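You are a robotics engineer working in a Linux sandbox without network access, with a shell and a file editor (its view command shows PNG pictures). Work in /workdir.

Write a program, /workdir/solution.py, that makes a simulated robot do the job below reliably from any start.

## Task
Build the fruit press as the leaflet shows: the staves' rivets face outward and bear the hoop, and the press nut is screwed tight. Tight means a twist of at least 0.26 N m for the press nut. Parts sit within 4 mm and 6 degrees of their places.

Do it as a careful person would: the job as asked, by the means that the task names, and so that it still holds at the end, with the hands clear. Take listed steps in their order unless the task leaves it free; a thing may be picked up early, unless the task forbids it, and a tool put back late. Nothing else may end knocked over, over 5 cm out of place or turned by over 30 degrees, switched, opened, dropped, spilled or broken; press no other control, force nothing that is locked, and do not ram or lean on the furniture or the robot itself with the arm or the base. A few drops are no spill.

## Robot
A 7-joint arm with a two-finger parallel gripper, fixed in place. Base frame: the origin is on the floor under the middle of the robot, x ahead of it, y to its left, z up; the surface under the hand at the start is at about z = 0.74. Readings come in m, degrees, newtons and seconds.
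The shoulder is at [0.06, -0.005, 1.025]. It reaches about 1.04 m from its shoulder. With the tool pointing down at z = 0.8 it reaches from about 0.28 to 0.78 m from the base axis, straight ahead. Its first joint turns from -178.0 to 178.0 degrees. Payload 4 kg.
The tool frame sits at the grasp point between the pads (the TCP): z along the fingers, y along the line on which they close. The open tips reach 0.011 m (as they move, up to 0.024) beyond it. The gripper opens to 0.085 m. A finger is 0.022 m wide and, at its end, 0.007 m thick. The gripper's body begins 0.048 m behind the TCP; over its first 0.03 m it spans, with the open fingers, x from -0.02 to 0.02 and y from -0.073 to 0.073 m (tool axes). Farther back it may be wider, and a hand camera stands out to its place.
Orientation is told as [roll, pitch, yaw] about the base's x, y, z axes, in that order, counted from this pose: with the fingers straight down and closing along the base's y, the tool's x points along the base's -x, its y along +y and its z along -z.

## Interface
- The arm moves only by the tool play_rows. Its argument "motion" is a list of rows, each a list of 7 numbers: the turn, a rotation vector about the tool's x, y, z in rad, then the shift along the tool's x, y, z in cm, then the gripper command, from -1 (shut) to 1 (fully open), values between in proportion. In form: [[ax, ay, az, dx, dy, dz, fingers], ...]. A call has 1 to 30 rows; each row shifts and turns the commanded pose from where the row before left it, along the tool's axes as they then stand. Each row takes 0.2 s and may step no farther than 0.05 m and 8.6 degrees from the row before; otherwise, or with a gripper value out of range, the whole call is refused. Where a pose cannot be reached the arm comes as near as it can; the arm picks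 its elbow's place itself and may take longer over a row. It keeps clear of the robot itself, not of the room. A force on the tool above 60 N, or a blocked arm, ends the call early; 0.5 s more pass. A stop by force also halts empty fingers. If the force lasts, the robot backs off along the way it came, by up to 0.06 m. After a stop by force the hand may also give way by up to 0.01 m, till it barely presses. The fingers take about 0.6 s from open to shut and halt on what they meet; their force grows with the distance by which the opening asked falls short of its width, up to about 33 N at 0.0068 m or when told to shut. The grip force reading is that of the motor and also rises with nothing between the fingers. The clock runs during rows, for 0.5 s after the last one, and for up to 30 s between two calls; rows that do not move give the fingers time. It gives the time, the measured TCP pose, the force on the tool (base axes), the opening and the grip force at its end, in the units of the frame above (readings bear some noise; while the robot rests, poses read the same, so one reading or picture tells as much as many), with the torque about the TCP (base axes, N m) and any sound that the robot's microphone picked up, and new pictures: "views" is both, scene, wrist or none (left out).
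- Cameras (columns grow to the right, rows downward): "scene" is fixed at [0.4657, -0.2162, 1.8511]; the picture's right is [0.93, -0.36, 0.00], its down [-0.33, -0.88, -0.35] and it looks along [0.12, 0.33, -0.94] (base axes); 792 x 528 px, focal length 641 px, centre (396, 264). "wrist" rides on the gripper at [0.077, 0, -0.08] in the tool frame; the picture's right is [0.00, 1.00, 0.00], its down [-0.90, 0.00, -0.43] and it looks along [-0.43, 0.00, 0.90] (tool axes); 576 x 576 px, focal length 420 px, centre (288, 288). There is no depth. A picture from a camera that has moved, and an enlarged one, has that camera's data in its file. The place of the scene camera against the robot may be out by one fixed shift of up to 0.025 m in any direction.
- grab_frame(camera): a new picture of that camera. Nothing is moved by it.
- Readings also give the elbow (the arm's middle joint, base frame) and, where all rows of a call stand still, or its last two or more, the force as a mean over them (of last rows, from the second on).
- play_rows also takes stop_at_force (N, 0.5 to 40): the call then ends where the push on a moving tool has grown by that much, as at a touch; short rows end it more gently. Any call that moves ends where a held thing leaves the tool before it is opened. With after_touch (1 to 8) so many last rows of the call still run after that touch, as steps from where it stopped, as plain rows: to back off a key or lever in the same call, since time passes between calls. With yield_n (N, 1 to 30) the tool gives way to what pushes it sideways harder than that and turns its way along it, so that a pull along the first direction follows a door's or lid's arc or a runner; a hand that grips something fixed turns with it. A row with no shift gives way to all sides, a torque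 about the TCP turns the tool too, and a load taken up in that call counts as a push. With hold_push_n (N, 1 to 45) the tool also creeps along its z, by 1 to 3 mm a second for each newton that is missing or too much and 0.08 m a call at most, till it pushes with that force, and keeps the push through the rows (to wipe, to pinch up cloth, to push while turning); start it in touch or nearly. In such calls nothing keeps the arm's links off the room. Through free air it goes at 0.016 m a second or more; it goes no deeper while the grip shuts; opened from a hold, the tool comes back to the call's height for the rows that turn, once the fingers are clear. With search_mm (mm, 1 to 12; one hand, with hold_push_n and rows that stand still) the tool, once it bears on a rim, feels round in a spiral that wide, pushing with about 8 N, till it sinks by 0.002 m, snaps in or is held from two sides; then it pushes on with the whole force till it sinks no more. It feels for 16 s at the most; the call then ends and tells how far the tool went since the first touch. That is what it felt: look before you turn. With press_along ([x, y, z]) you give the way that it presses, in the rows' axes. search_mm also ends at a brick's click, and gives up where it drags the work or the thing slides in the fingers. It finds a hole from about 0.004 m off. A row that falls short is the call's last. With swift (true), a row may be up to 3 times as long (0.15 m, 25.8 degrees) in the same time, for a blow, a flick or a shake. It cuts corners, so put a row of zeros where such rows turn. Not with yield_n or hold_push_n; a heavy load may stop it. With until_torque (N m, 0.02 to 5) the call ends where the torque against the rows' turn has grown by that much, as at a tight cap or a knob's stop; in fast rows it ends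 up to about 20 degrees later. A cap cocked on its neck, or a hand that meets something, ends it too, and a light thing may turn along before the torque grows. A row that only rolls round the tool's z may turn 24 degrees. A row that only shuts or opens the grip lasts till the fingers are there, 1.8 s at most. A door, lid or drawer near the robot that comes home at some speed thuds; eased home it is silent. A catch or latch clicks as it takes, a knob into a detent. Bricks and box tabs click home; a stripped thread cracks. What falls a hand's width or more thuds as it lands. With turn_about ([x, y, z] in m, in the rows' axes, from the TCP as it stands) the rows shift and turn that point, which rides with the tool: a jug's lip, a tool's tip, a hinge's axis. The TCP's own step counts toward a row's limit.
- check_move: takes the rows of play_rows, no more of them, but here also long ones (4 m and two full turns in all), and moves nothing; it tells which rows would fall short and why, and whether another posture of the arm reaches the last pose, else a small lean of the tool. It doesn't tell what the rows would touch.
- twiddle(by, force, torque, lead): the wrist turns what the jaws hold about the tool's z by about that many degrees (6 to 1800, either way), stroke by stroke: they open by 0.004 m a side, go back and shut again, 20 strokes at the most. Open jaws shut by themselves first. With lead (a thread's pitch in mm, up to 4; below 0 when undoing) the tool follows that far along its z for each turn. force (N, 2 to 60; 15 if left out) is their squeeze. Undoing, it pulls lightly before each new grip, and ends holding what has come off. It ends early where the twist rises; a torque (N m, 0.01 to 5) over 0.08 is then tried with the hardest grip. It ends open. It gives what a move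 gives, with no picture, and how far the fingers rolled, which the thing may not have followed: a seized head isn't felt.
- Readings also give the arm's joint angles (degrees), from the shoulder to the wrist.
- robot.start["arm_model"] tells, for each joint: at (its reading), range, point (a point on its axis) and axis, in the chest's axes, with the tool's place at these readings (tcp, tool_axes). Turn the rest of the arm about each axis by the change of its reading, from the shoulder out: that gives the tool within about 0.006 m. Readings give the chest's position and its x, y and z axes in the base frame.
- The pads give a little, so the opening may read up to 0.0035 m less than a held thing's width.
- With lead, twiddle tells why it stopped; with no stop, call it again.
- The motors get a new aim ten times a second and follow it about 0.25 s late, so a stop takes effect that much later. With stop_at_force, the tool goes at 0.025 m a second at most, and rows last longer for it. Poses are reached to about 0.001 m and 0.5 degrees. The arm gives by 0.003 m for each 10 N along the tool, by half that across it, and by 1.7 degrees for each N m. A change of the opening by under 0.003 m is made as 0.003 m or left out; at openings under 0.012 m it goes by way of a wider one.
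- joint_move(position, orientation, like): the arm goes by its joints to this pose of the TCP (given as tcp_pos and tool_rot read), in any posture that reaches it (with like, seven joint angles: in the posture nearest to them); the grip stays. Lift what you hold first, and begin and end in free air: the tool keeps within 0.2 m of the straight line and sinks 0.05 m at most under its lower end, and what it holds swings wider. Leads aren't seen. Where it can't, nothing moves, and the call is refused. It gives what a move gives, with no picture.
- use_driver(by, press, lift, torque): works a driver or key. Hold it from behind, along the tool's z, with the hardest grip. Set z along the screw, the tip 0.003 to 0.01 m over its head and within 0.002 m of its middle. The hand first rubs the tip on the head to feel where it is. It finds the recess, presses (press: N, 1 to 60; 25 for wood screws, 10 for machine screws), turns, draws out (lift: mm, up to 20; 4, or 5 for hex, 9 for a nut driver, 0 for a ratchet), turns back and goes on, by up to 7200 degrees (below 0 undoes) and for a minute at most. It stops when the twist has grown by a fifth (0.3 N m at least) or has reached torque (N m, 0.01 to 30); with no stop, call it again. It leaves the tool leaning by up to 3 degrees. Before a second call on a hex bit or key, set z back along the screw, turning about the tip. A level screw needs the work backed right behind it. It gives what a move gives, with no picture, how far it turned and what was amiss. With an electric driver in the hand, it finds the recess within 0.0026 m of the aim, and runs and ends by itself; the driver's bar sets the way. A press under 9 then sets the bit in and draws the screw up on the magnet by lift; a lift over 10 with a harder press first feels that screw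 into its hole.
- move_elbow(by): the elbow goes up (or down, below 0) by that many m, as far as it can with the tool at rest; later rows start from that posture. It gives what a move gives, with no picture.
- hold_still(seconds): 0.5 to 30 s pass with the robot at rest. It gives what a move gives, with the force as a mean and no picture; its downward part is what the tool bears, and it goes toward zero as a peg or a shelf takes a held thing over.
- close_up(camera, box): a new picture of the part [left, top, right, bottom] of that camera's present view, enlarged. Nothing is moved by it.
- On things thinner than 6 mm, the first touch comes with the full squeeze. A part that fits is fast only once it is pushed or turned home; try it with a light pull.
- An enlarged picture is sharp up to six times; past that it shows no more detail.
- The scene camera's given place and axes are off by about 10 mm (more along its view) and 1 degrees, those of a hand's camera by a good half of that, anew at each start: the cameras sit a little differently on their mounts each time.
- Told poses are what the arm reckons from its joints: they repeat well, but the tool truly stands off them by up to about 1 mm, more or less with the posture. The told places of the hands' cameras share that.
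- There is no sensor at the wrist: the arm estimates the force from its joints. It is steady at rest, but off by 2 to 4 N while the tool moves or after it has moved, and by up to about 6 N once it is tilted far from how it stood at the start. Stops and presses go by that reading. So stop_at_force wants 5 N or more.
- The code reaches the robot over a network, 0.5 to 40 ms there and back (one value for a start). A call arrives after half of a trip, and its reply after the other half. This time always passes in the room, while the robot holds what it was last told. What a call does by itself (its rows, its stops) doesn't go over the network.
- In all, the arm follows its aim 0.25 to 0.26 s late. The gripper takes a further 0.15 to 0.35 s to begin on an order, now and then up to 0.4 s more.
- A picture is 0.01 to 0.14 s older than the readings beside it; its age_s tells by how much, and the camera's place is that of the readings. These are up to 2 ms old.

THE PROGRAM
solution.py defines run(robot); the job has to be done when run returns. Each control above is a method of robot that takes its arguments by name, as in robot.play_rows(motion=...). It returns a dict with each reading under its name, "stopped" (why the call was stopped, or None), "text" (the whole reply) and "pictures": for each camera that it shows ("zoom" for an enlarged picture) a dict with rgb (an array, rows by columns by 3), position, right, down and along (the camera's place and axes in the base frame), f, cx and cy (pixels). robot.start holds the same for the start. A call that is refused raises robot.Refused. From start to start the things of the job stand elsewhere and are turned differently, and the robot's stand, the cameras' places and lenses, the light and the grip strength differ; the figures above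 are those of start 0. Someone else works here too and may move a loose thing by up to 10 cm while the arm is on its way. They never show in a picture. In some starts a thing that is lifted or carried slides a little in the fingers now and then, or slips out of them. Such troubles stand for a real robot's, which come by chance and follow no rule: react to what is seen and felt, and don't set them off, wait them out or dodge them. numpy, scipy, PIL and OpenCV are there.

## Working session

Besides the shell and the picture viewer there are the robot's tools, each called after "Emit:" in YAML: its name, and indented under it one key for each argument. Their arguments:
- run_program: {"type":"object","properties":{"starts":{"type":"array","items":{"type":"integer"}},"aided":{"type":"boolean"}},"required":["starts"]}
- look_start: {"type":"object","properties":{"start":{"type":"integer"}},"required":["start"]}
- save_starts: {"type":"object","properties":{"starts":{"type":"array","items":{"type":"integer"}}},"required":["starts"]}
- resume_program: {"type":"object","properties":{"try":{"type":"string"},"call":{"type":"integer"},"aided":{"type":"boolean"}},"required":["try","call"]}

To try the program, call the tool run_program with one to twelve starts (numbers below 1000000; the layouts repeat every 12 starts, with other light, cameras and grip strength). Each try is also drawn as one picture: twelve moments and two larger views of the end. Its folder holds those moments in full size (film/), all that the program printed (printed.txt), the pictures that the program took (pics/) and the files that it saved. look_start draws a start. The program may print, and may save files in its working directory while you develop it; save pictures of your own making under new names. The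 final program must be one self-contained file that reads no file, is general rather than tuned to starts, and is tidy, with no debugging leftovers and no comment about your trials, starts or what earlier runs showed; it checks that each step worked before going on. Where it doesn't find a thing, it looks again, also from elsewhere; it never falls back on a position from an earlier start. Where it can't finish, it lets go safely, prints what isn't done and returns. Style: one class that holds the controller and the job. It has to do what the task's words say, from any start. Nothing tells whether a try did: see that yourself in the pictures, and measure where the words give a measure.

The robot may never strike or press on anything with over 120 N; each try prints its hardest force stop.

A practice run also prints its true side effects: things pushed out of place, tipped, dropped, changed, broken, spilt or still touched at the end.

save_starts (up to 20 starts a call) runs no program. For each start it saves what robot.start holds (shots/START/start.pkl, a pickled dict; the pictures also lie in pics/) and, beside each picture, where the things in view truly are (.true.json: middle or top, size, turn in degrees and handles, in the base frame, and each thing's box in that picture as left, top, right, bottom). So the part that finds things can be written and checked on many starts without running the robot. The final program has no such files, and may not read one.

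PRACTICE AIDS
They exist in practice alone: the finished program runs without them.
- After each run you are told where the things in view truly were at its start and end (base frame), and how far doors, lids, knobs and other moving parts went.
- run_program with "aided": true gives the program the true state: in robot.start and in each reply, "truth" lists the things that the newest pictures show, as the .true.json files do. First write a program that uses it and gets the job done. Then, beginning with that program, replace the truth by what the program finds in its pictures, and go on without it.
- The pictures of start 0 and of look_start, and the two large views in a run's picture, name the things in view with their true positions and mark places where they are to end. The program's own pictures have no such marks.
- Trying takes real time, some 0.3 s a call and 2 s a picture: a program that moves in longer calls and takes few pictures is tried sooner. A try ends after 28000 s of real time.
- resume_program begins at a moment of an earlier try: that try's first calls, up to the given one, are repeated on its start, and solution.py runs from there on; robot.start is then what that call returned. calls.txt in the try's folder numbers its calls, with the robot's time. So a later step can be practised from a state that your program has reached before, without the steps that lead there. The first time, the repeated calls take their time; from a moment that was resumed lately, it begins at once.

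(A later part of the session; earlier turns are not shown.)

View /workdir/tmp/scenes0.png

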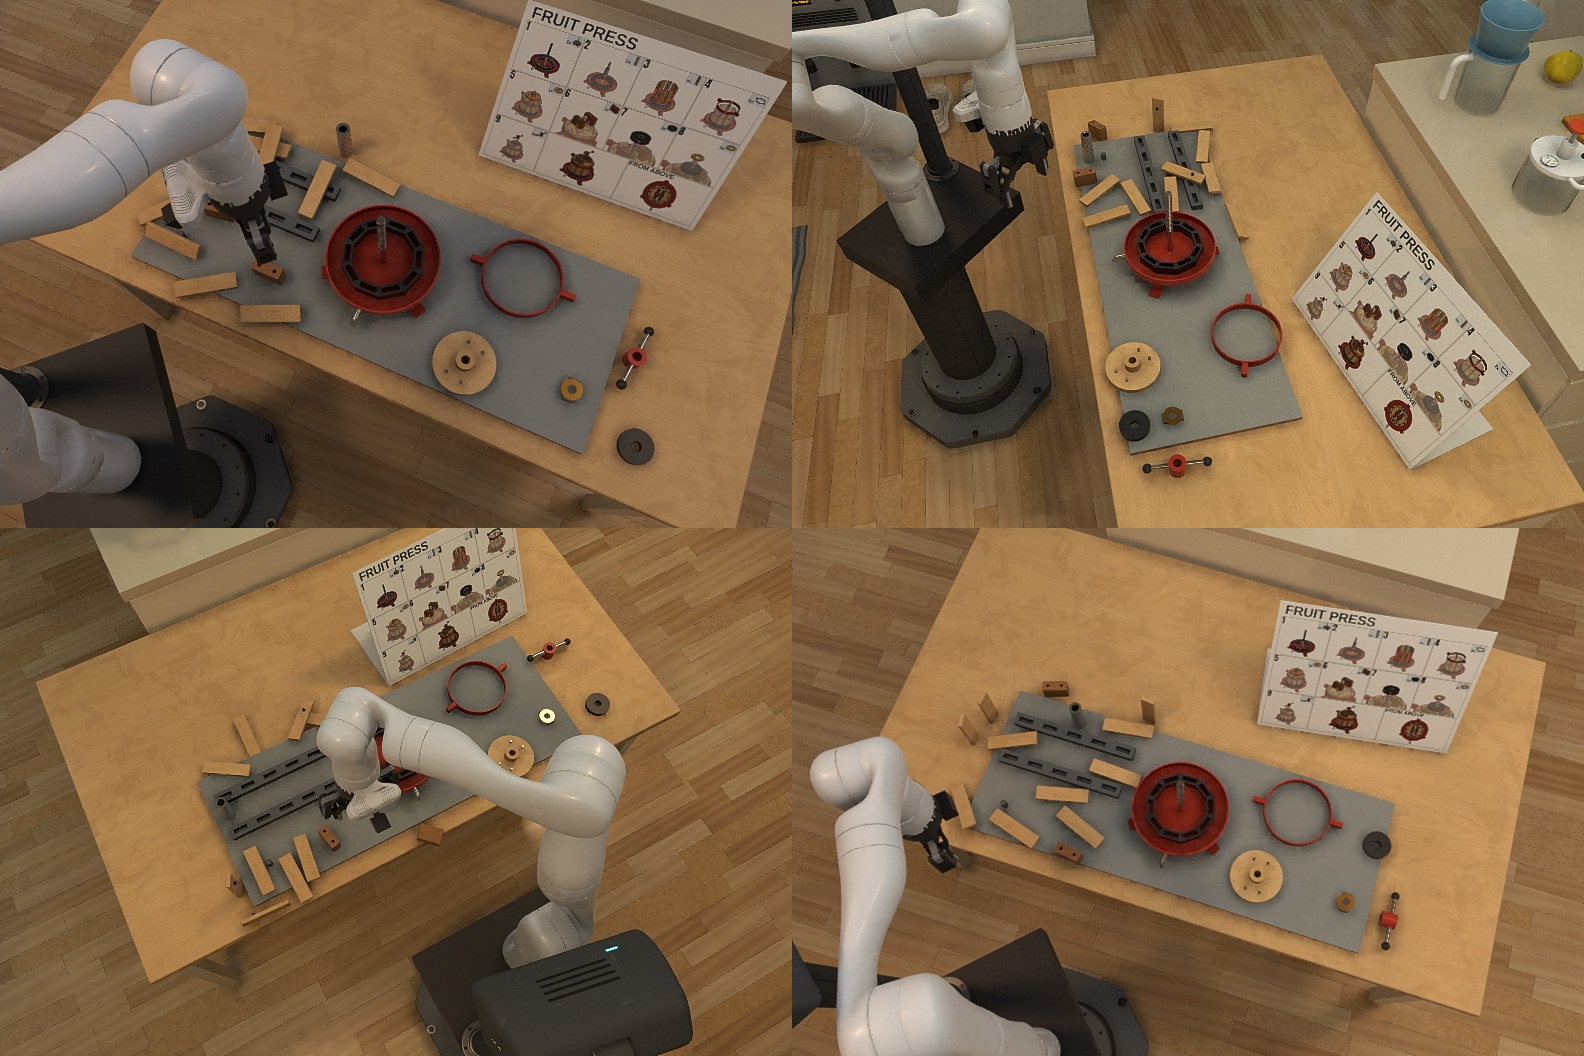

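View /workdir/tmp/scenes1.png

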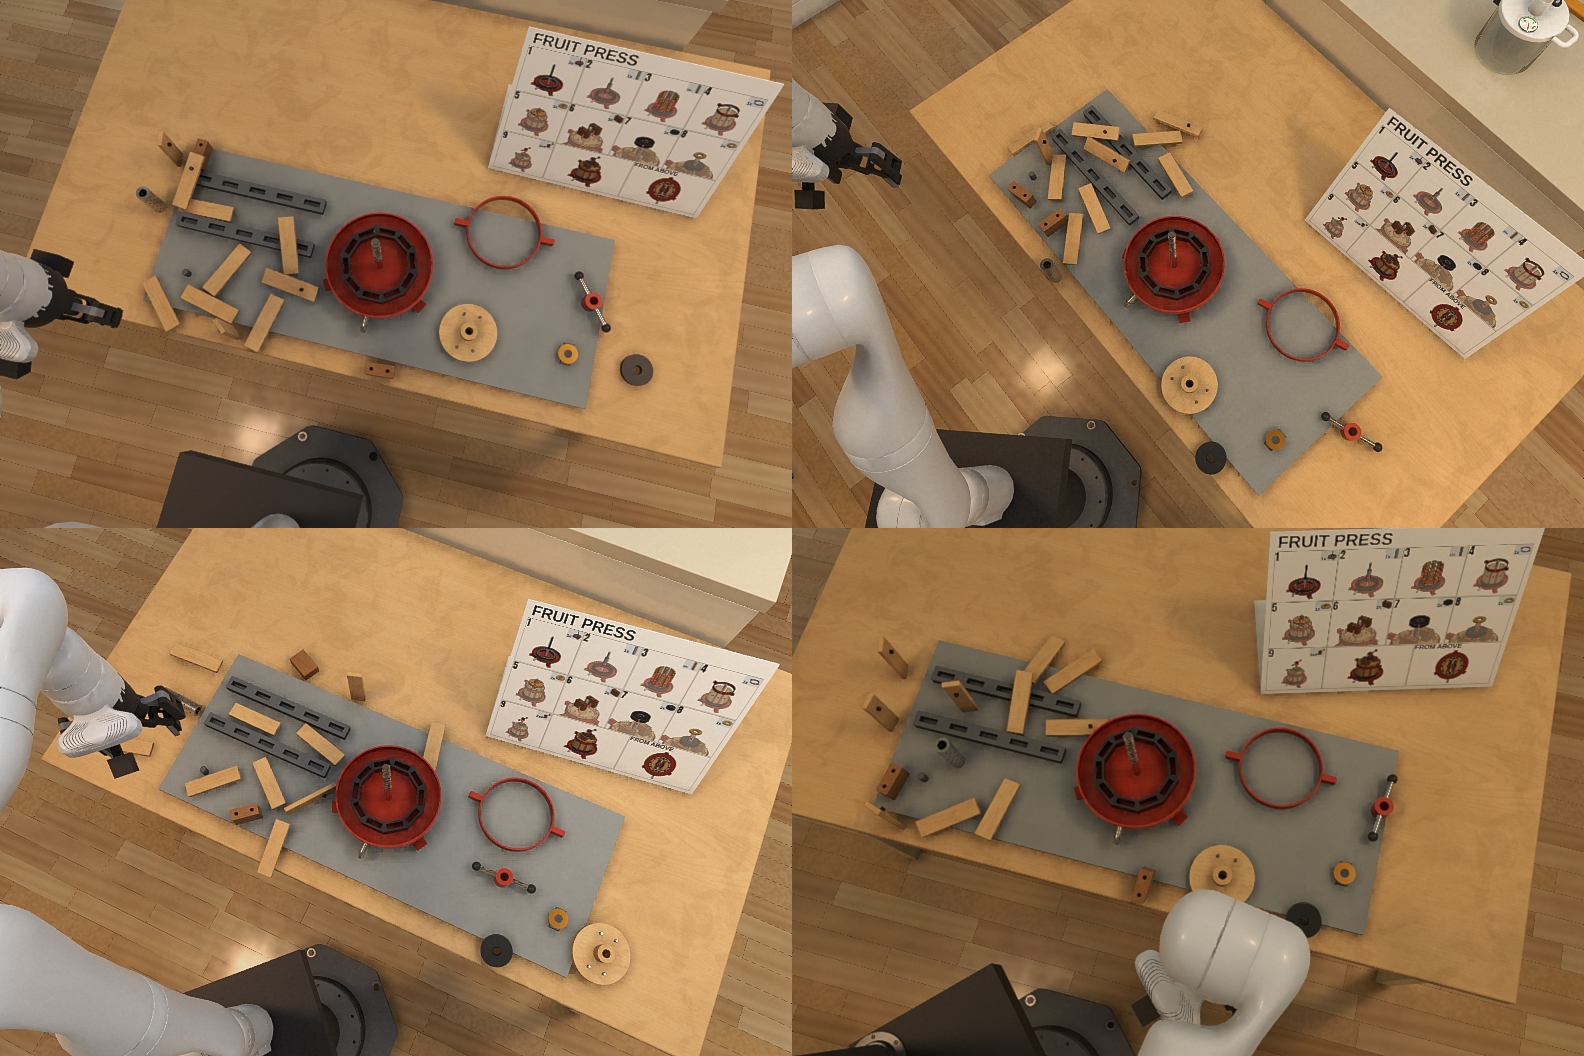

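View /workdir/tmp/scenes2.png

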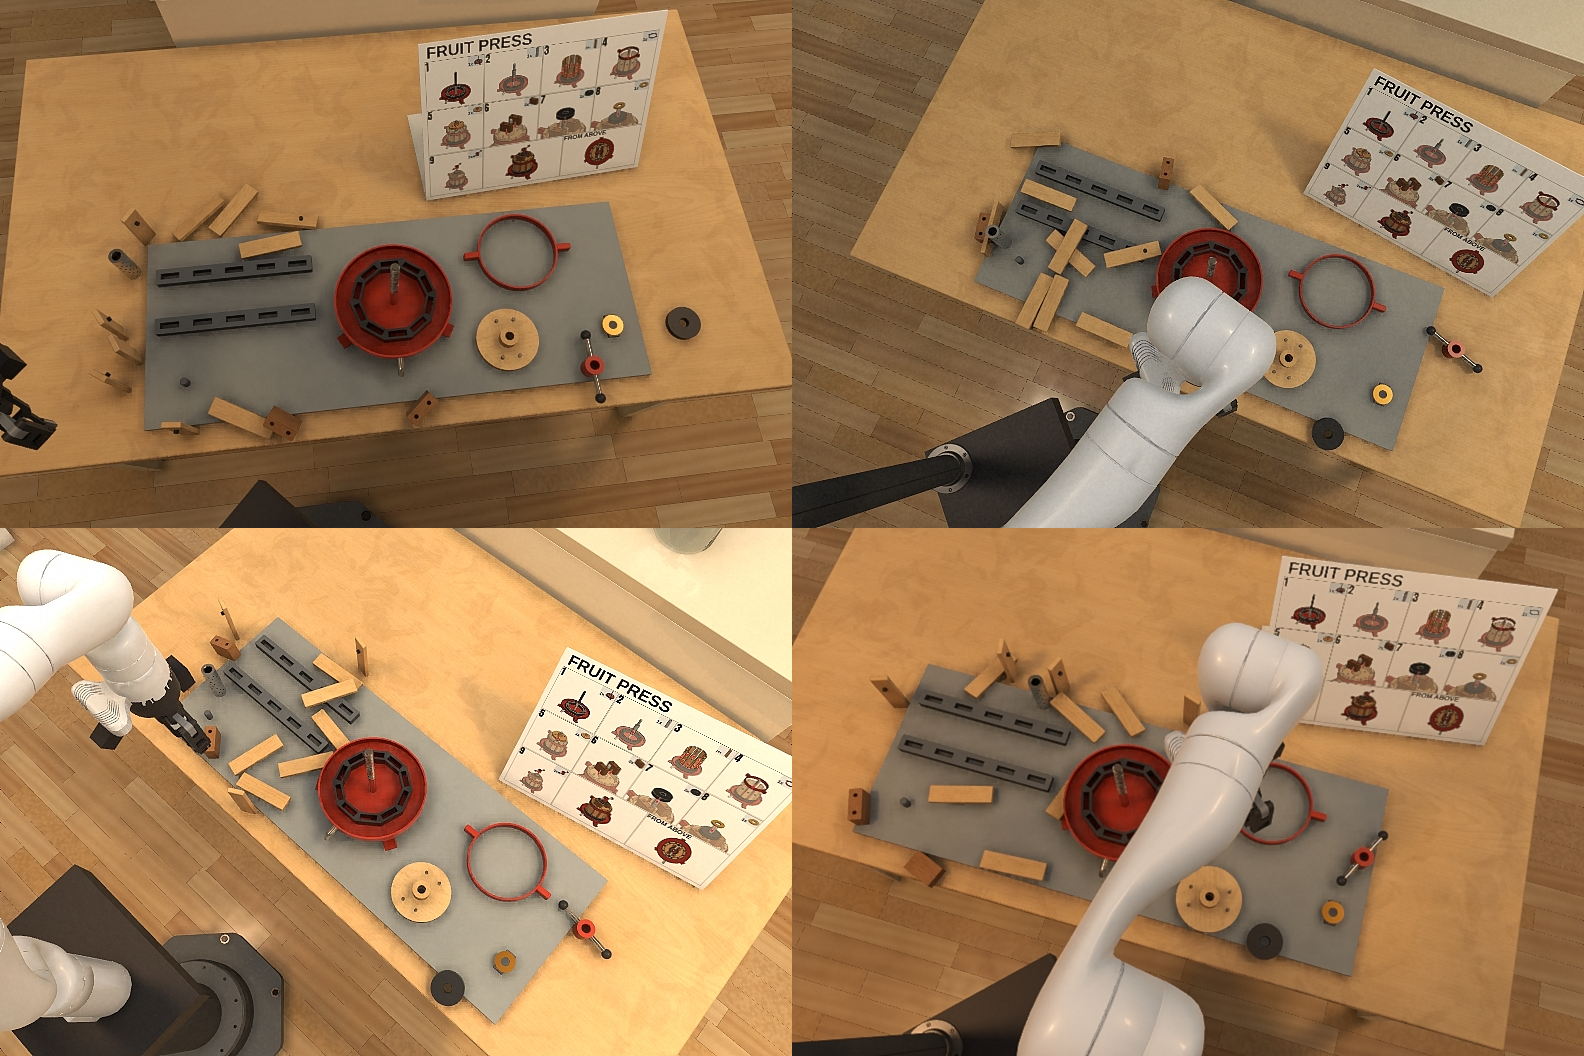

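```bash
cd /workdir; cat > solution.py <<'E'
import numpy as np, time, os, sys, pickle
from scipy.spatial.transform import Rotation as Rot
R0=np.diag([-1.,1,-1])
def rotm(r): return Rot.from_euler('xyz',r,degrees=True).as_matrix()@R0
def run(robot):
    print(os.getcwd(), sys.version, os.cpu_count())
    print([m for m in dir(robot) if not m.startswith('_')])
    s=robot.start
    print(s.keys())
    print(s.get('truth'))
    t=time.time()
    for box in ([475,0,792,235],[490,20,640,120],[630,55,780,155],[480,80,630,180],[600,110,750,210],[300,190,460,330]):
        r=robot.close_up(camera='scene',box=box)
        print(r['text'],r['pictures']['zoom']['rgb'].shape,time.time()-t)
    r=robot.play_rows(motion=[[0,0,0,0,0,-2,1]]*5,views='wrist')
    print(r['text'],time.time()-t); print({k:v for k,v in r.items() if k not in('text','pictures','truth')})
    r=robot.close_up(camera='wrist',box=[140,250,400,510])
    print(r['text'],r['pictures']['zoom']['rgb'].shape,time.time()-t)
    r=robot.check_move(motion=[[0,0,0,-30,0,0,1],[0,0,0,-30,0,0,1]])
    print(r)
E
```

```text
(no output)
```

Emit:
run_program:
  starts: [0]
  aided: true

```text
start 0: the program ran to its end; ended at 2 s after 9 calls; force stops 0; side effects: none; picture: runs/003_start0/film.png
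truly, at the start (base frame, m): press stave middle [0.38, 0.145, 0.755], turned 70.0 degrees; press stave middle [0.533, 0.336, 0.769], turned 134.0 degrees; press stave middle [0.453, 0.525, 0.752], turned 63.0 degrees; press stave middle [0.257, 0.338, 0.763], turned 43.0 degrees; press stave middle [0.636, 0.329, 0.757], turned -140.0 degrees; press stave middle [0.472, 0.445, 0.772], turned 147.0 degrees; press stave middle [0.26, 0.408, 0.756], turned 89.0 degrees; press stave middle [0.287, 0.238, 0.752], turned -101.0 degrees; press stave middle [0.465, 0.468, 0.757], turned 51.0 degrees; pressing block middle [0.352, 0.363, 0.769], turned -37.0 degrees; pressing block middle [0.4, 0.216, 0.769], turned -45.0 degrees; drain tube middle [0.612, 0.409, 0.782], turned 68.0 degrees; press hoop middle [0.815, 0.044, 0.76], turned -45.0 degrees; pressing plate middle [0.659, -0.058, 0.767], turned -59.0 degrees; thrust disc middle [0.868, -0.286, 0.746], turned -64.0 degrees; brass washer middle [0.808, -0.165, 0.76], turned -45.0 degrees
truly, at the end (base frame, m): press stave middle [0.38, 0.145, 0.755], turned 70.0 degrees; press stave middle [0.533, 0.336, 0.769], turned 134.0 degrees; press stave middle [0.453, 0.525, 0.752], turned 63.0 degrees; press stave middle [0.257, 0.338, 0.763], turned 43.0 degrees; press stave middle [0.636, 0.329, 0.757], turned -140.0 degrees; press stave middle [0.472, 0.445, 0.772], turned 147.0 degrees; press stave middle [0.307, 0.501, 0.795], turned -160.0 degrees; press stave middle [0.26, 0.408, 0.756], turned 89.0 degrees; press stave middle [0.287, 0.238, 0.752], turned -101.0 degrees; press stave middle [0.465, 0.468, 0.757], turned 51.0 degrees; pressing block middle [0.352, 0.363, 0.769], turned -37.0 degrees; pressing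 block middle [0.4, 0.216, 0.769], turned -45.0 degrees; drain tube middle [0.612, 0.409, 0.782], turned 68.0 degrees; press hoop middle [0.815, 0.044, 0.76], turned -45.0 degrees; pressing plate middle [0.659, -0.058, 0.767], turned -59.0 degrees; thrust disc middle [0.868, -0.286, 0.746], turned -64.0 degrees
e from here)', 'would fall short': 'row 1, 2 (row 1: joint 6 at its end (1 is at the shoulder); short by 0.088 m and 0.0 degrees; no clear posture reaches the last pose from here)', 'truth': [{'name': 'press stave', 'centre': [0.38, 0.145, 0.755], 'size': [0.03, 0.015, 0.11], 'yaw': 70.0, 'tilt': 81, 'foot_top_z': [0.734, 0.777]}, {'name': 'press stave', 'centre': [0.533, 0.336, 0.769], 'size': [0.03, 0.015, 0.11], 'yaw': 134.0, 'tilt': 77, 'foot_top_z': [0.749, 0.79]}, {'name': 'press stave', 'centre': [0.453, 0.525, 0.752], 'size': [0.03, 0.015, 0.11], 'yaw': 63.0, 'tilt': 90, 'foot_top_z': [0.745, 0.76]}, {'name': 'press stave', 'centre': [0.257, 0.338, 0.763], 'size': [0.03, 0.015, 0.11], 'yaw': 43.0, 'tilt': 90, 'foot_top_z': [0.747, 0.779]}, {'name': 'press stave', 'centre': [0.636, 0.329, 0.757], 'size': [0.03, 0.015, 0.11], 'yaw': -140.0, 'tilt': 85, 'foot_top_z': [0.745, 0.769]}, {'name': 'press stave', 'centre': [0.472, 0.445, 0.772], 'size': [0.03, 0.015, 0.11], 'yaw': 147.0, 'tilt': 85, 'foot_top_z': [0.759, 0.784]}, {'name': 'press stave', 'centre': [0.26, 0.408, 0.756], 'size': [0.03, 0.015, 0.11], 'yaw': 89.0, 'tilt': 82, 'foot_top_z': [0.738, 0.773]}, {'name': 'press stave', 'centre': [0.287, 0.238, 0.752], 'size': [0.03, 0.015, 0.11], 'yaw': -101.0, 'tilt': 90, 'foot_top_z': [0.745, 0.76]}, {'name': 'press stave', 'centre': [0.465, 0.468, 0.757], 'size': [0.03, 0.015, 0.11], 'yaw': 51.0, 'tilt': 85, 'foot_top_z': [0.745, 0.769]}, {'name': 'pressing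 block', 'centre': [0.352, 0.363, 0.769], 'size': [0.054, 0.022, 0.036], 'yaw': -37.0, 'tilt': 0, 'foot_top_z': [0.751, 0.787]}, {'name': 'pressing block', 'centre': [0.4, 0.216, 0.769], 'size': [0.054, 0.022, 0.036], 'yaw': -45.0, 'tilt': 0, 'foot_top_z': [0.751, 0.787]}, {'name': 'drain tube', 'centre': [0.612, 0.409, 0.782], 'size': [0.026, 0.026, 0.085], 'yaw': 68.0, 'tilt': 0, 'foot_top_z': [0.74, 0.825]}, {'name': 'press hoop', 'centre': [0.815, 0.044, 0.76], 'size': [0.196, 0.144, 0.018], 'yaw': -45.0, 'tilt': 0, 'foot_top_z': [0.751, 0.769]}, {'name': 'pressing plate', 'centre': [0.659, -0.058, 0.767], 'size': [0.108, 0.108, 0.032], 'yaw': -59.0, 'tilt': 0, 'foot_top_z': [0.751, 0.783]}, {'name': 'thrust disc', 'centre': [0.868, -0.286, 0.746], 'size': [0.058, 0.058, 0.012], 'yaw': -64.0, 'tilt': 0, 'foot_top_z': [0.74, 0.752]}, {'name': 'brass washer', 'centre': [0.808, -0.165, 0.76], 'size': [0.036, 0.036, 0.003], 'yaw': -45.0, 'tilt': 0, 'foot_top_z': [0.759, 0.762]}], 'pictures': {}}
```

```bash
cd /workdir; ls -R runs/003_start0; cut -c1-900 runs/003_start0/printed.txt; cat runs/003_start0/calls.txt
```

```text
runs/003_start0:
calls.txt
film
film.png
pics
printed.txt
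solution.py

runs/003_start0/film:
00_0s.png
01_0s.png
02_0s.png
03_0s.png
04_0s.png
05_0s.png
06_2s.png
07_2s.png
08_2s.png
09_2s.png
10_2s.png
11_2s.png

runs/003_start0/pics:
000_scene.json
000_scene.png
000_wrist.json
000_wrist.png
001_zoom.json
001_zoom.png
002_zoom.json
002_zoom.png
003_zoom.json
003_zoom.png
004_zoom.json
004_zoom.png
005_zoom.json
005_zoom.png
006_zoom.json
006_zoom.png
007_wrist.json
007_wrist.png
008_zoom.json
008_zoom.png
/workdir/runs/003_start0 3.13.15 (main, Aug  5 2026, 12:25:43) [GCC 15.3.0] 2
['Refused', 'start']
dict_keys(['stopped', 'text', 'clock', 'tcp_pos', 'tool_rot', 'wrist_force', 'moment', 'width', 'finger_force', 'joint angles', 'elbow', 'chest position', 'chest axes', 'truth', 'pictures', 'arm_model'])
[{'name': 'press stave', 'centre': [0.38, 0.145, 0.755], 'size': [0.03, 0.015, 0.11], 'yaw': 70.0, 'tilt': 81, 'foot_top_z': [0.734, 0.777]}, {'name': 'press stave', 'centre': [0.533, 0.336, 0.769], 'size': [0.03, 0.015, 0.11], 'yaw': 134.0, 'tilt': 77, 'foot_top_z': [0.749, 0.79]}, {'name': 'press stave', 'centre': [0.453, 0.525, 0.752], 'size': [0.03, 0.015, 0.11], 'yaw': 63.0, 'tilt': 90, 'foot_top_z': [0.745, 0.76]}, {'name': 'press stave', 'centre': [0.257, 0.338, 0.763], 'size': [0.03, 0.015, 0.11], 'yaw': 43.0, 'tilt': 90, 'foot_top_z': [0.747, 0.779]}, {'name': 'press stave', 'centre': [0.636, 0.329, 0.757], 'size': [0.03, 0.015, 0.11], 'yaw': -140.0, 'tilt': 85, 'foot_top_z': [0.745, 0.769]}, {'name': 'press stave', 'centre': [0.472, 0.445, 0.772], 'size': [0.03, 0.015, 0.11], 'yaw': 147.0, 'tilt': 85, 'foot_top_z': [0.759, 0.784]}, {'name': 'press stave', 'centre': [0.26, 0.408
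2.25 times; it has an f, cx and cy of its own (528, 792, 3) 0.5664477348327637
5.28 times; it has an f, cx and cy of its own (528, 792, 3) 0.9537880420684814
5.28 times; it has an f, cx and cy of its own (528, 792, 3) 1.3218872547149658
5.28 times; it has an f, cx and cy of its own (528, 792, 3) 1.6716978549957275
5.28 times; it has an f, cx and cy of its own (528, 792, 3) 2.0235116481781006
3.77 times; it has an f, cx and cy of its own (528, 792, 3) 2.4213860034942627
clock: 1.8
tcp_pos: [0.4233, 0.1798, 1.1297]
tool_rot: [0.1, -0.2, -0.1]
wrist_force: [-0.4, 1.0, -0.7]
moment: [-0.2, -0.23, 0.06]
width: 0.0852
finger_force: 0.1
joint angles: [-1.6, 15.9, -38.8, 76.0, 9.9, 91.2, 144.1]
elbow: [0.1708, -0.0102, 1.43]
joints allow a turn about the tool's z of: [330.0, -70.0]
chest position: [0.0001, 0.0, 1.0247]
chest axes: [[1.0, 0.0, 0.0], [0.0, 1.0, 0.0], [0.0, 0.0, 1.0]] 3.531190872192383
{'stopped': None, 'clock': 1.8, 'tcp_pos': [0.4233, 0.1798, 1.1297], 'tool_rot': [0.1, -0.2, -0.1], 'wrist_force': [-0.4, 1.0, -0.7], 'moment': [-0.2, -0.23, 0.06], 'width': 0.0852, 'finger_force': 0.1, 'joint angles': [-1.6, 15.9, -38.8, 76.0, 9.9, 91.2, 144.1], 'elbow': [0.1708, -0.0102, 1.43], "joints allow a turn about the tool's z of": [330.0, -70.0], 'chest position': [0.0001, 0.0, 1.0247], 'chest axes': [[1.0, 0.0, 0.0], [0.0, 1.0, 0.0], [0.0, 0.0, 1.0]]}
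2.22 times; it has an f, cx and cy of its own (576, 576, 3) 3.883655309677124
{'stopped': None, 'text': 'would fall short: row 1, 2 (row 1: joint 6 at its end (1 is at the shoulder); short by 0.088 m and 0.0 degrees; no clear posture reaches the last pose from here)', 'would fall short': 'row 1, 2 (row 1: joint 6 at its end (1 is at the shoulder); short by 0.088 m and 0.0 degrees; no clear posture reaches the last pose from here)', 'truth': [{'name': 'press stave', 'centre': [0.38, 0.145, 0.755], 'size': [0.03, 0.015, 0.11], 'yaw': 70.0, 'tilt': 81, 'foot_top_z': [0.734, 0.777]}, {'name': 'press stave', 'centre': [0.533, 0.336, 0.769], 'size': [0.03, 0.015, 0.11], 'yaw': 134.0, 'tilt': 77, 'foot_top_z': [0.749, 0.79]}, {'name': 'press stave', 'centre': [0.453, 0.525, 0.752], 'size': [0.03, 0.015, 0.11], 'yaw': 63.0, 'tilt': 90, 'foot_top_z': [0.745, 0.76]}, {'name': 'press stave', 'centre': [0.257, 0.338, 0.763], 'size': [0.03, 0.015, 0.11], 'yaw': 43.0, 'tilt': 9
1 0.0 s close_up
2 0.1 s close_up
3 0.1 s close_up
4 0.1 s close_up
5 0.2 s close_up
6 0.2 s close_up
7 1.8 s play_rows
8 1.8 s close_up
9 1.8 s check_move
```

View /workdir/runs/003_start0/film.png

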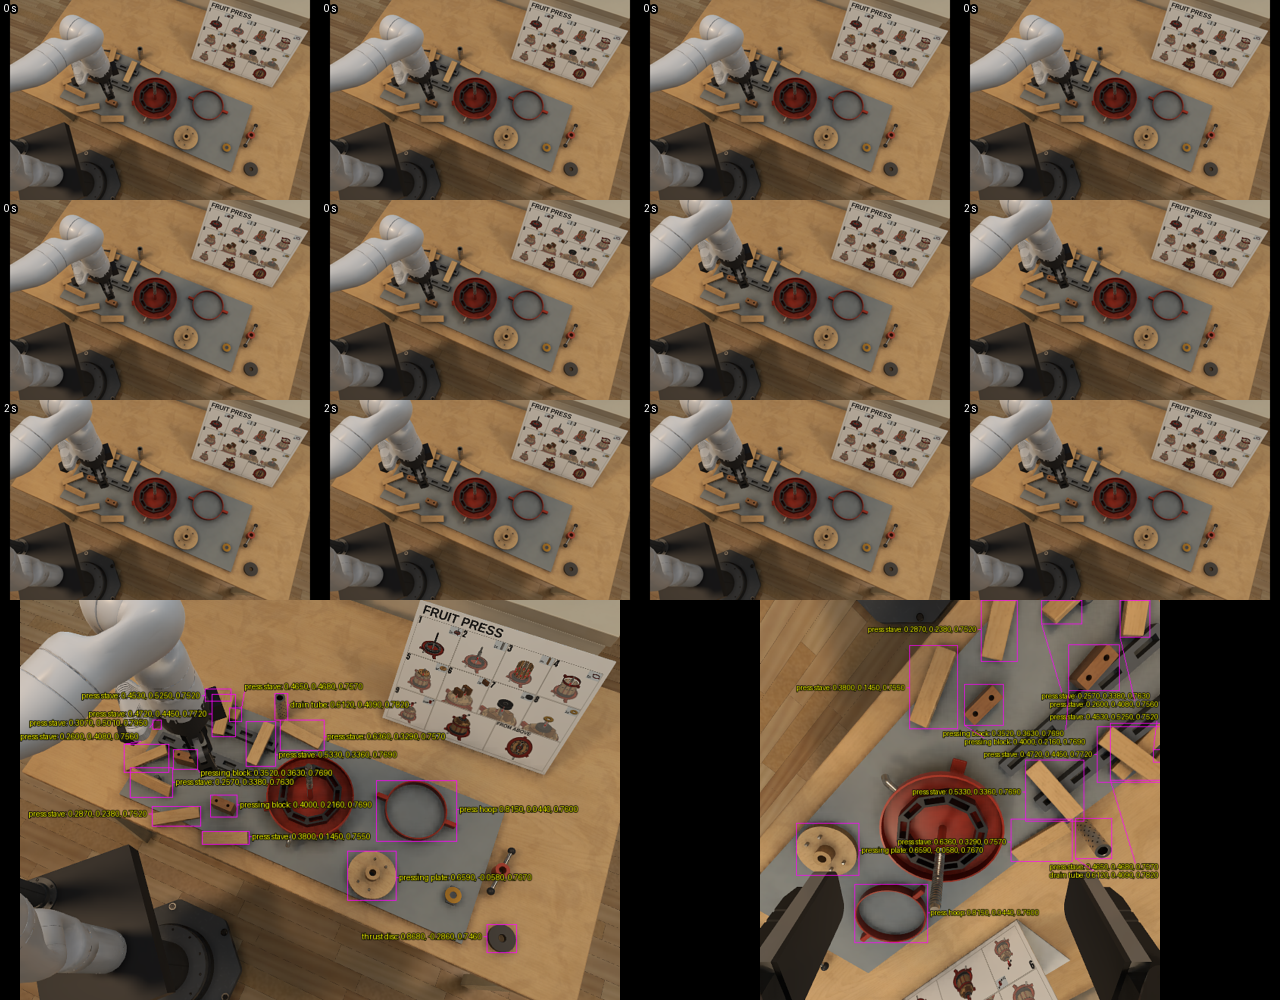

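```bash
cd /workdir; cat > mont.py <<'E'
import sys
from PIL import Image
def mont(files,out,cols=2,scale=1.0):
    ims=[Image.open(f).convert('RGB') if isinstance(f,str) else Image.fromarray(f) for f in files]
    ims=[i.resize((int(i.width*scale),int(i.height*scale)),Image.LANCZOS) for i in ims]
    w=max(i.width for i in ims);h=max(i.height for i in ims)
    rows=(len(ims)+cols-1)//cols
    m=Image.new('RGB',(w*cols,h*rows))
    for k,i in enumerate(ims): m.paste(i,((k%cols)*w,(k//cols)*h))
    m.save(out)
if __name__=='__main__':
    mont(sys.argv[4:],sys.argv[1],int(sys.argv[2]),float(sys.argv[3]))
E
python3 mont.py tmp/m.png 2 1 runs/003_start0/pics/00[2-5]_zoom.png; python3 mont.py tmp/m2.png 2 1 runs/003_start0/pics/00[68]_zoom.png
```

```text
(no output)
```

View /workdir/tmp/m.png

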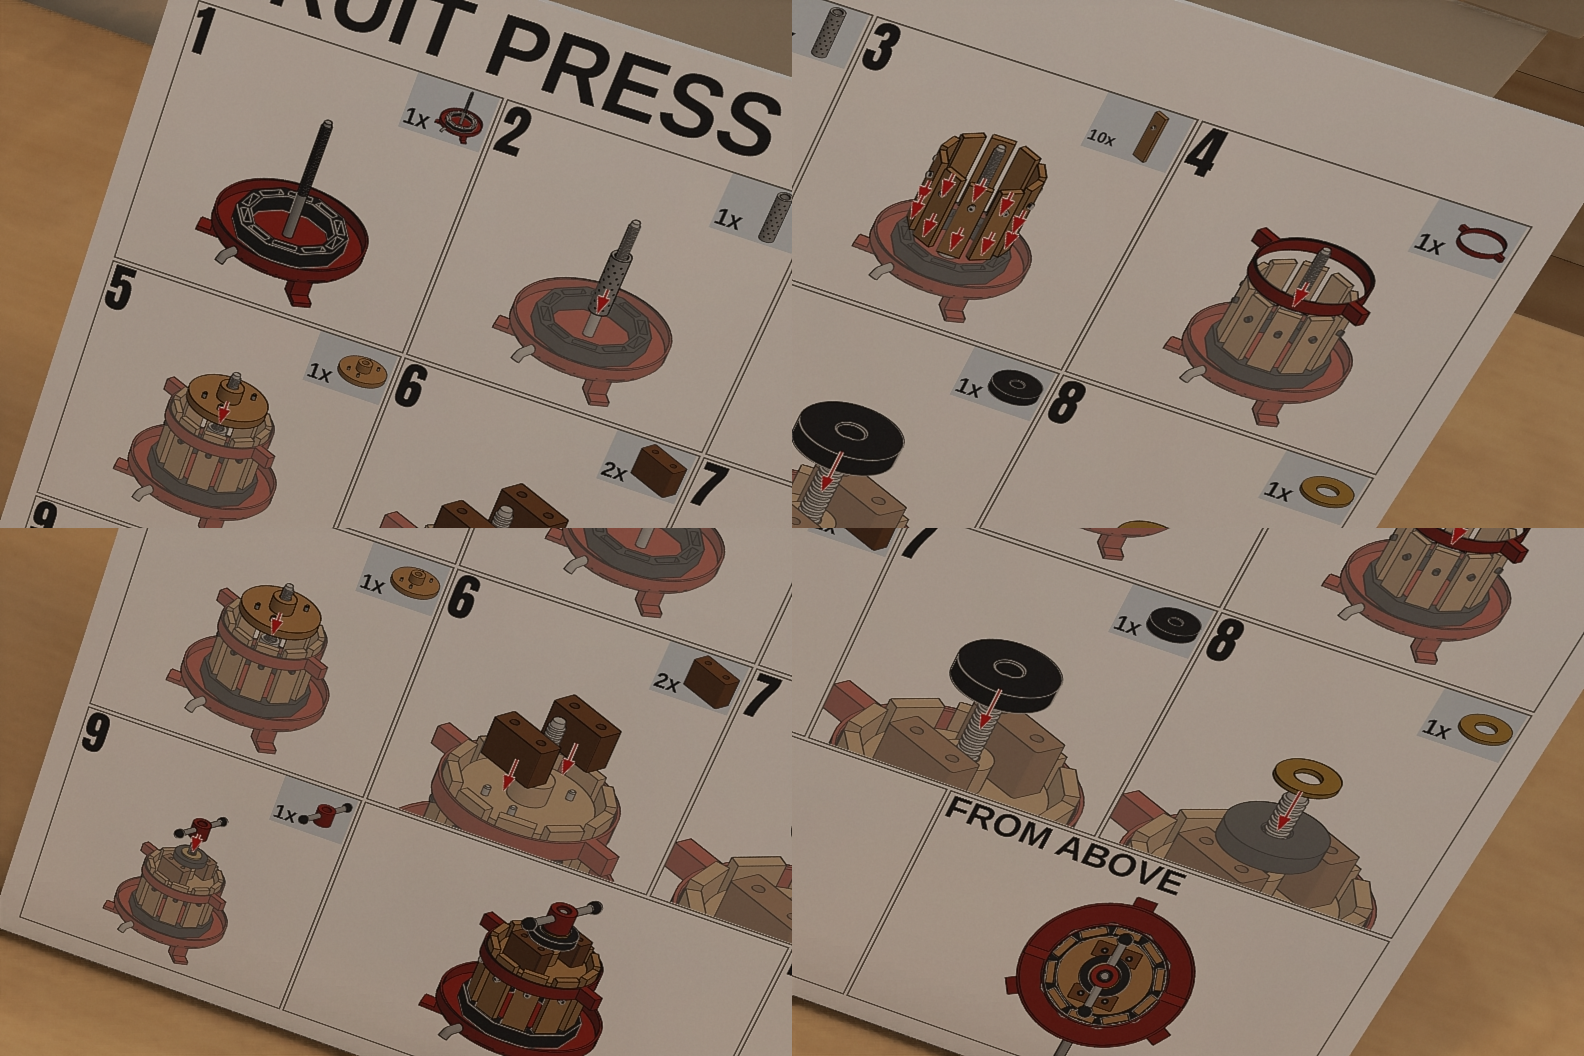

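View /workdir/tmp/m2.png

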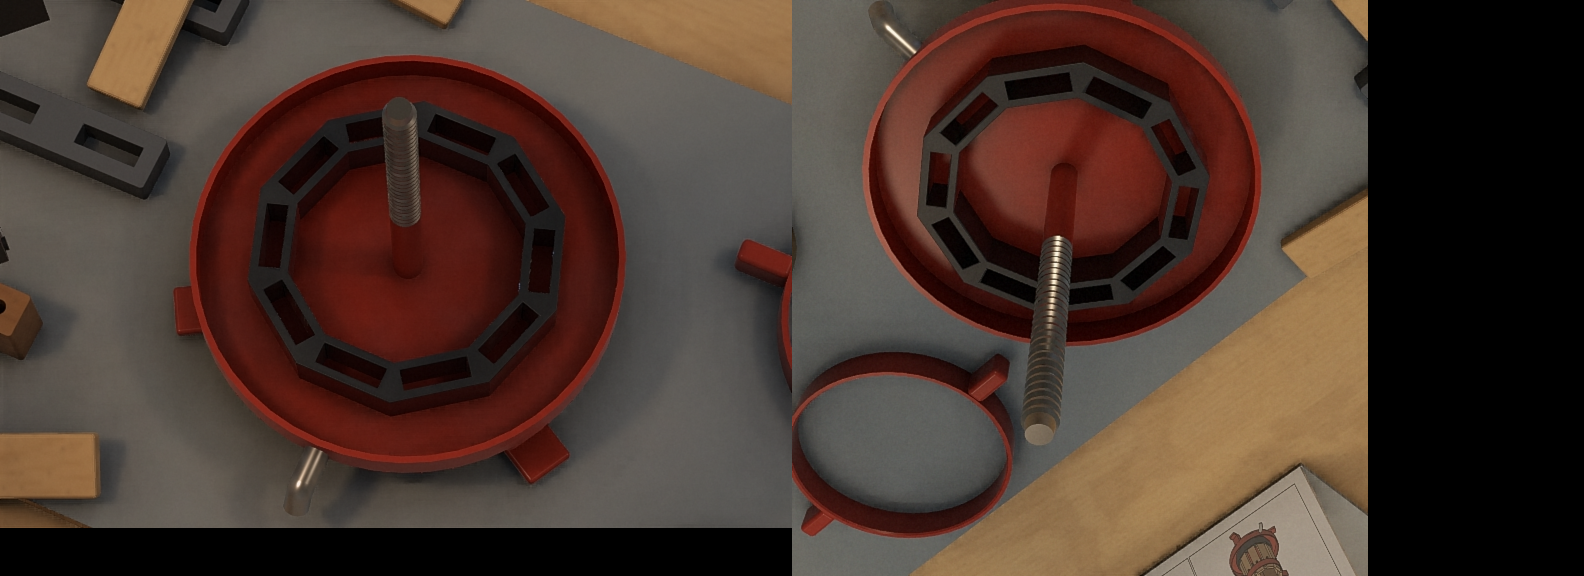

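```bash
cd /workdir; mkdir -p dev; cat > dev/ex_base.py <<'E'
import numpy as np, time, pickle, cv2
from scipy.spatial.transform import Rotation as Rot
R0=np.diag([-1.,1,-1])
def rotm(r): return Rot.from_euler('xyz',r,degrees=True).as_matrix()@R0
def rpy(R): return Rot.from_matrix(R@R0).as_euler('xyz',degrees=True)
def rv(v): return cv2.Rodrigues(np.asarray(v,float))[0]
def logr(R): return Rot.from_matrix(R).as_rotvec()
def unit(v): v=np.asarray(v,float); return v/np.linalg.norm(v)
CAMP=np.array([.077,0,-.08]); a=np.radians(25.6)
CAMR=np.array([[0,1,0],[-np.cos(a),0,-np.sin(a)],[-np.sin(a),0,np.cos(a)]]).T
class Arm:
    def __init__(s,robot):
        s.robot=robot; s.r=robot.start; m=robot.start['arm_model']
        s.at=np.radians(m['at']); s.lim=np.radians(m['range']); c=np.array(s.r['chest position'])
        s.pt=np.array(m['point'])+c; s.ax=np.array([unit(a) for a in m['axis']])
        s.p0=np.array(s.r['tcp_pos']); s.R0=rotm(s.r['tool_rot']); s.g=1.0; s.log=[]
    def fk(s,q):
        R=np.eye(3);t=np.zeros(3);P=[];A=[]
        for i in range(7):
            p=R@s.pt[i]+t;a=R@s.ax[i];P.append(p);A.append(a)
            Q=rv(a*(q[i]-s.at[i]));R=Q@R;t=Q@(t-p)+p
        return R@s.p0+t,R@s.R0,np.array(P),np.array(A)
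    def ik(s,p,R,q):
        q=q.copy()
        for it in range(80):
            pp,RR,P,A=s.fk(q); e=np.r_[p-pp,.3*logr(R@RR.T)]
            if np.linalg.norm(e)<2e-4: return q
            J=np.r_[np.cross(A,pp-P).T,.3*A.T]
            dq=J.T@np.linalg.solve(J@J.T+1e-4*np.eye(6),e)
            q=np.clip(q+dq*min(1,.4/np.abs(dq).max()),s.lim[:,0]+.05,s.lim[:,1]-.05)
    def best(s,p,R):
        az=np.arctan2(p[1],p[0]-.06); out=[]
        for q7 in (-2,0,2):
          for q5,q6 in((0,1.3),(1.5,1.),(-1.5,1.)):
            q=s.ik(p,R,np.array([az,.5,0,1.4,q5,q6,q7]))
            if q is not None: out.append((s.fk(q)[2][3][2]-.02*abs(q[6]),tuple(q)))
        return np.array(max(out)[1]) if out else None
    def pose(s): return np.array(s.r['tcp_pos']),rotm(s.r['tool_rot'])
    def jump(s,p,R):
        q=s.best(p,R)
        if q is None: print('no ik',p); return False
        try: s.r=s.robot.joint_move(position=list(p),orientation=list(rpy(R)),like=list(np.degrees(q)))
        except s.robot.Refused as e: print('refused',e); return False
        return True
    def rows(s,p,R,step=.04,g=None):
        if g is not None: s.g=g
        p0,Ra=s.pose(); w=logr(Ra.T@R); n=int(max(1,np.ceil(np.linalg.norm(p-p0)/step),np.ceil(np.linalg.norm(w)/.14)))
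        return [[*(w/n),*(100*(Ra@rv(w*i/n)).T@(p-p0)/n),s.g] for i in range(n)]
    def line(s,p,R,step=.04,g=None,**k):
        rows=s.rows(p,R,step,g)
        for i in range(0,len(rows),30):
            s.r=s.robot.play_rows(motion=rows[i:i+30],**k)
            if s.r['stopped']: print('stopped',s.r['stopped']); break
        return s.r
    def campose(s,target,dist,az,tilt,flip=False):
        # camera sits at azimuth az from the target, tilt from vertical
        az,tilt=np.radians([az,tilt]); h=np.array([np.cos(az),np.sin(az),0])
        al=-(h*np.sin(tilt)+np.array([0,0,np.cos(tilt)])); right=np.cross([0,0,1],h)*(1 if flip else -1)
        C=np.c_[right,np.cross(al,right),al]; R=C@CAMR.T
        return np.array(target)-al*dist-R@CAMP,R
    def snap(s,name,box=None,cam='wrist'):
        r=s.robot.close_up(camera=cam,box=box) if box else s.robot.grab_frame(camera=cam)
        pic=r['pictures']['zoom' if box else cam]
        s.log.append(dict(name=name,cam=cam,pic=pic,read={k:v for k,v in s.r.items() if k not in('pictures','truth','text')},truth=r.get('truth')))
    def save(s): pickle.dump(s.log,open('log.pkl','wb'))
E
cat dev/ex_base.py > solution.py; cat >> solution.py <<'E'
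def run(robot):
    A=Arm(robot); t=time.time()
    def look(name,tg,dist,az,tilt,flip=False,zoom=None):
        p,R=A.campose(tg,dist,az,tilt,flip)
        if p[2]<1.0:
            up=p.copy(); up[2]=1.03
            if not A.jump(up,R): return
            A.line(p,R)
        elif not A.jump(p,R): return
        A.snap(name)
        if zoom: A.snap(name+'z',[288-zoom,288-zoom,288+zoom,288+zoom])
        pp,RR=A.pose()
        print(name,np.round(p,3),np.round((pp-p)*1000,1),np.round(np.degrees(logr(RR@R.T)),2),A.r['joint angles'],A.r['wrist_force'],round(A.r['clock'],1),round(time.time()-t,1))
        if p[2]<1.0: A.line(up,R)
    B=[.53,.247,.79]
    look('base0',B,.36,205,10,zoom=130)
    look('base1',B,.36,205,35,zoom=130)
    look('base2',B,.36,130,35,zoom=130)
    look('base3',B,.36,280,35,zoom=130)
    look('base4',B,.36,25,10,zoom=130)
    look('base5',B,.36,90,20,zoom=130)
    look('base6',B,.36,-40,20,zoom=130)
    look('base7',[.53,.247,.86],.36,225,60,zoom=160)
    for n,tg,z in (('stave_up',[.146,.352,.795],110),('tube',[.284,.633,.785],110),('stave_dn',[.474,.471,.757],130),('stave_fl',[.534,.485,.753],130),('block',[.415,.079,.765],80),('plate',[.601,.035,.767],130),('hoop',[.745,.115,.76],200),('nut',[.69,-.11,.77],150),('washer',[.738,-.094,.76],70)):
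        az=np.degrees(np.arctan2(tg[1],tg[0]))+180
        look(n+'0',tg,.27,az,20,zoom=z)
        look(n+'1',tg,.27,az+70,50,zoom=z)
        look(n+'2',tg,.27,az-70,50,zoom=z)
    A.save()
E
sed -i 's/(1 if flip else -1)/(-1 if flip else 1)/' solution.py dev/ex_base.py
python3 - <<'E'
import sys,pickle,types,numpy as np
sys.path.insert(0,'/workdir')
from solution import *
r=types.SimpleNamespace(start=pickle.load(open('/workdir/shots/8/start.pkl','rb')))
A=Arm(r)
p,R=A.campose([.53,.247,.79],.36,180,25.6); print(p,rpy(R))
p,R=A.campose([.53,.247,.79],.36,180,25.6,True); print(p,rpy(R))
pp,RR,P,Ax=A.fk(np.zeros(7)); print(pp,RR,P,Ax,sep='\n')
E
```

```text
[0.38854767 0.247      1.00452238] [  0.   51.2 180. ]
[0.45144913 0.247      1.03465971] [ 0.0000000e+00  0.0000000e+00 -7.0167093e-15]
[6.00128519e-02 1.32754515e-03 2.06911850e+00]
[[-9.99999772e-01 -4.40942239e-04 -5.10898560e-04]
 [ 4.40868519e-04 -9.99999892e-01  1.44397470e-04]
 [-5.10962176e-04  1.44172198e-04  9.99999859e-01]]
[[ 6.00000000e-02  1.00000000e-04  8.96200000e-01]
 [ 6.00160628e-02 -5.30830306e-03  1.02460000e+00]
 [ 6.00517368e-02 -1.16127161e-02  1.23496053e+00]
 [ 6.00098391e-02 -5.30545446e-03  1.44533818e+00]
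 [ 5.99911662e-02  1.11030327e-03  1.65376843e+00]
 [ 6.00340887e-02  1.31699364e-03  1.75971854e+00]
 [ 6.00854435e-02  1.40704070e-03  1.92711851e+00]]
[[ 0.00000000e+00  0.00000000e+00  1.00000000e+00]
 [ 6.41518935e-05  9.99999998e-01  0.00000000e+00]
 [-4.11166998e-05 -3.89453077e-05 -9.99999998e-01]
 [ 2.53352851e-05  9.99999999e-01  3.14678179e-05]
 [-5.94421505e-05 -2.17707900e-05 -9.99999998e-01]
 [ 5.93211621e-05  9.99999998e-01 -3.79543735e-05]
 [-8.90130967e-05  5.58670186e-05 -9.99999994e-01]]
```

```bash
cd /workdir; sed -i 's/(-1 if flip else 1)/(1 if flip else -1)/' solution.py dev/ex_base.py
```

```text
(no output)
```

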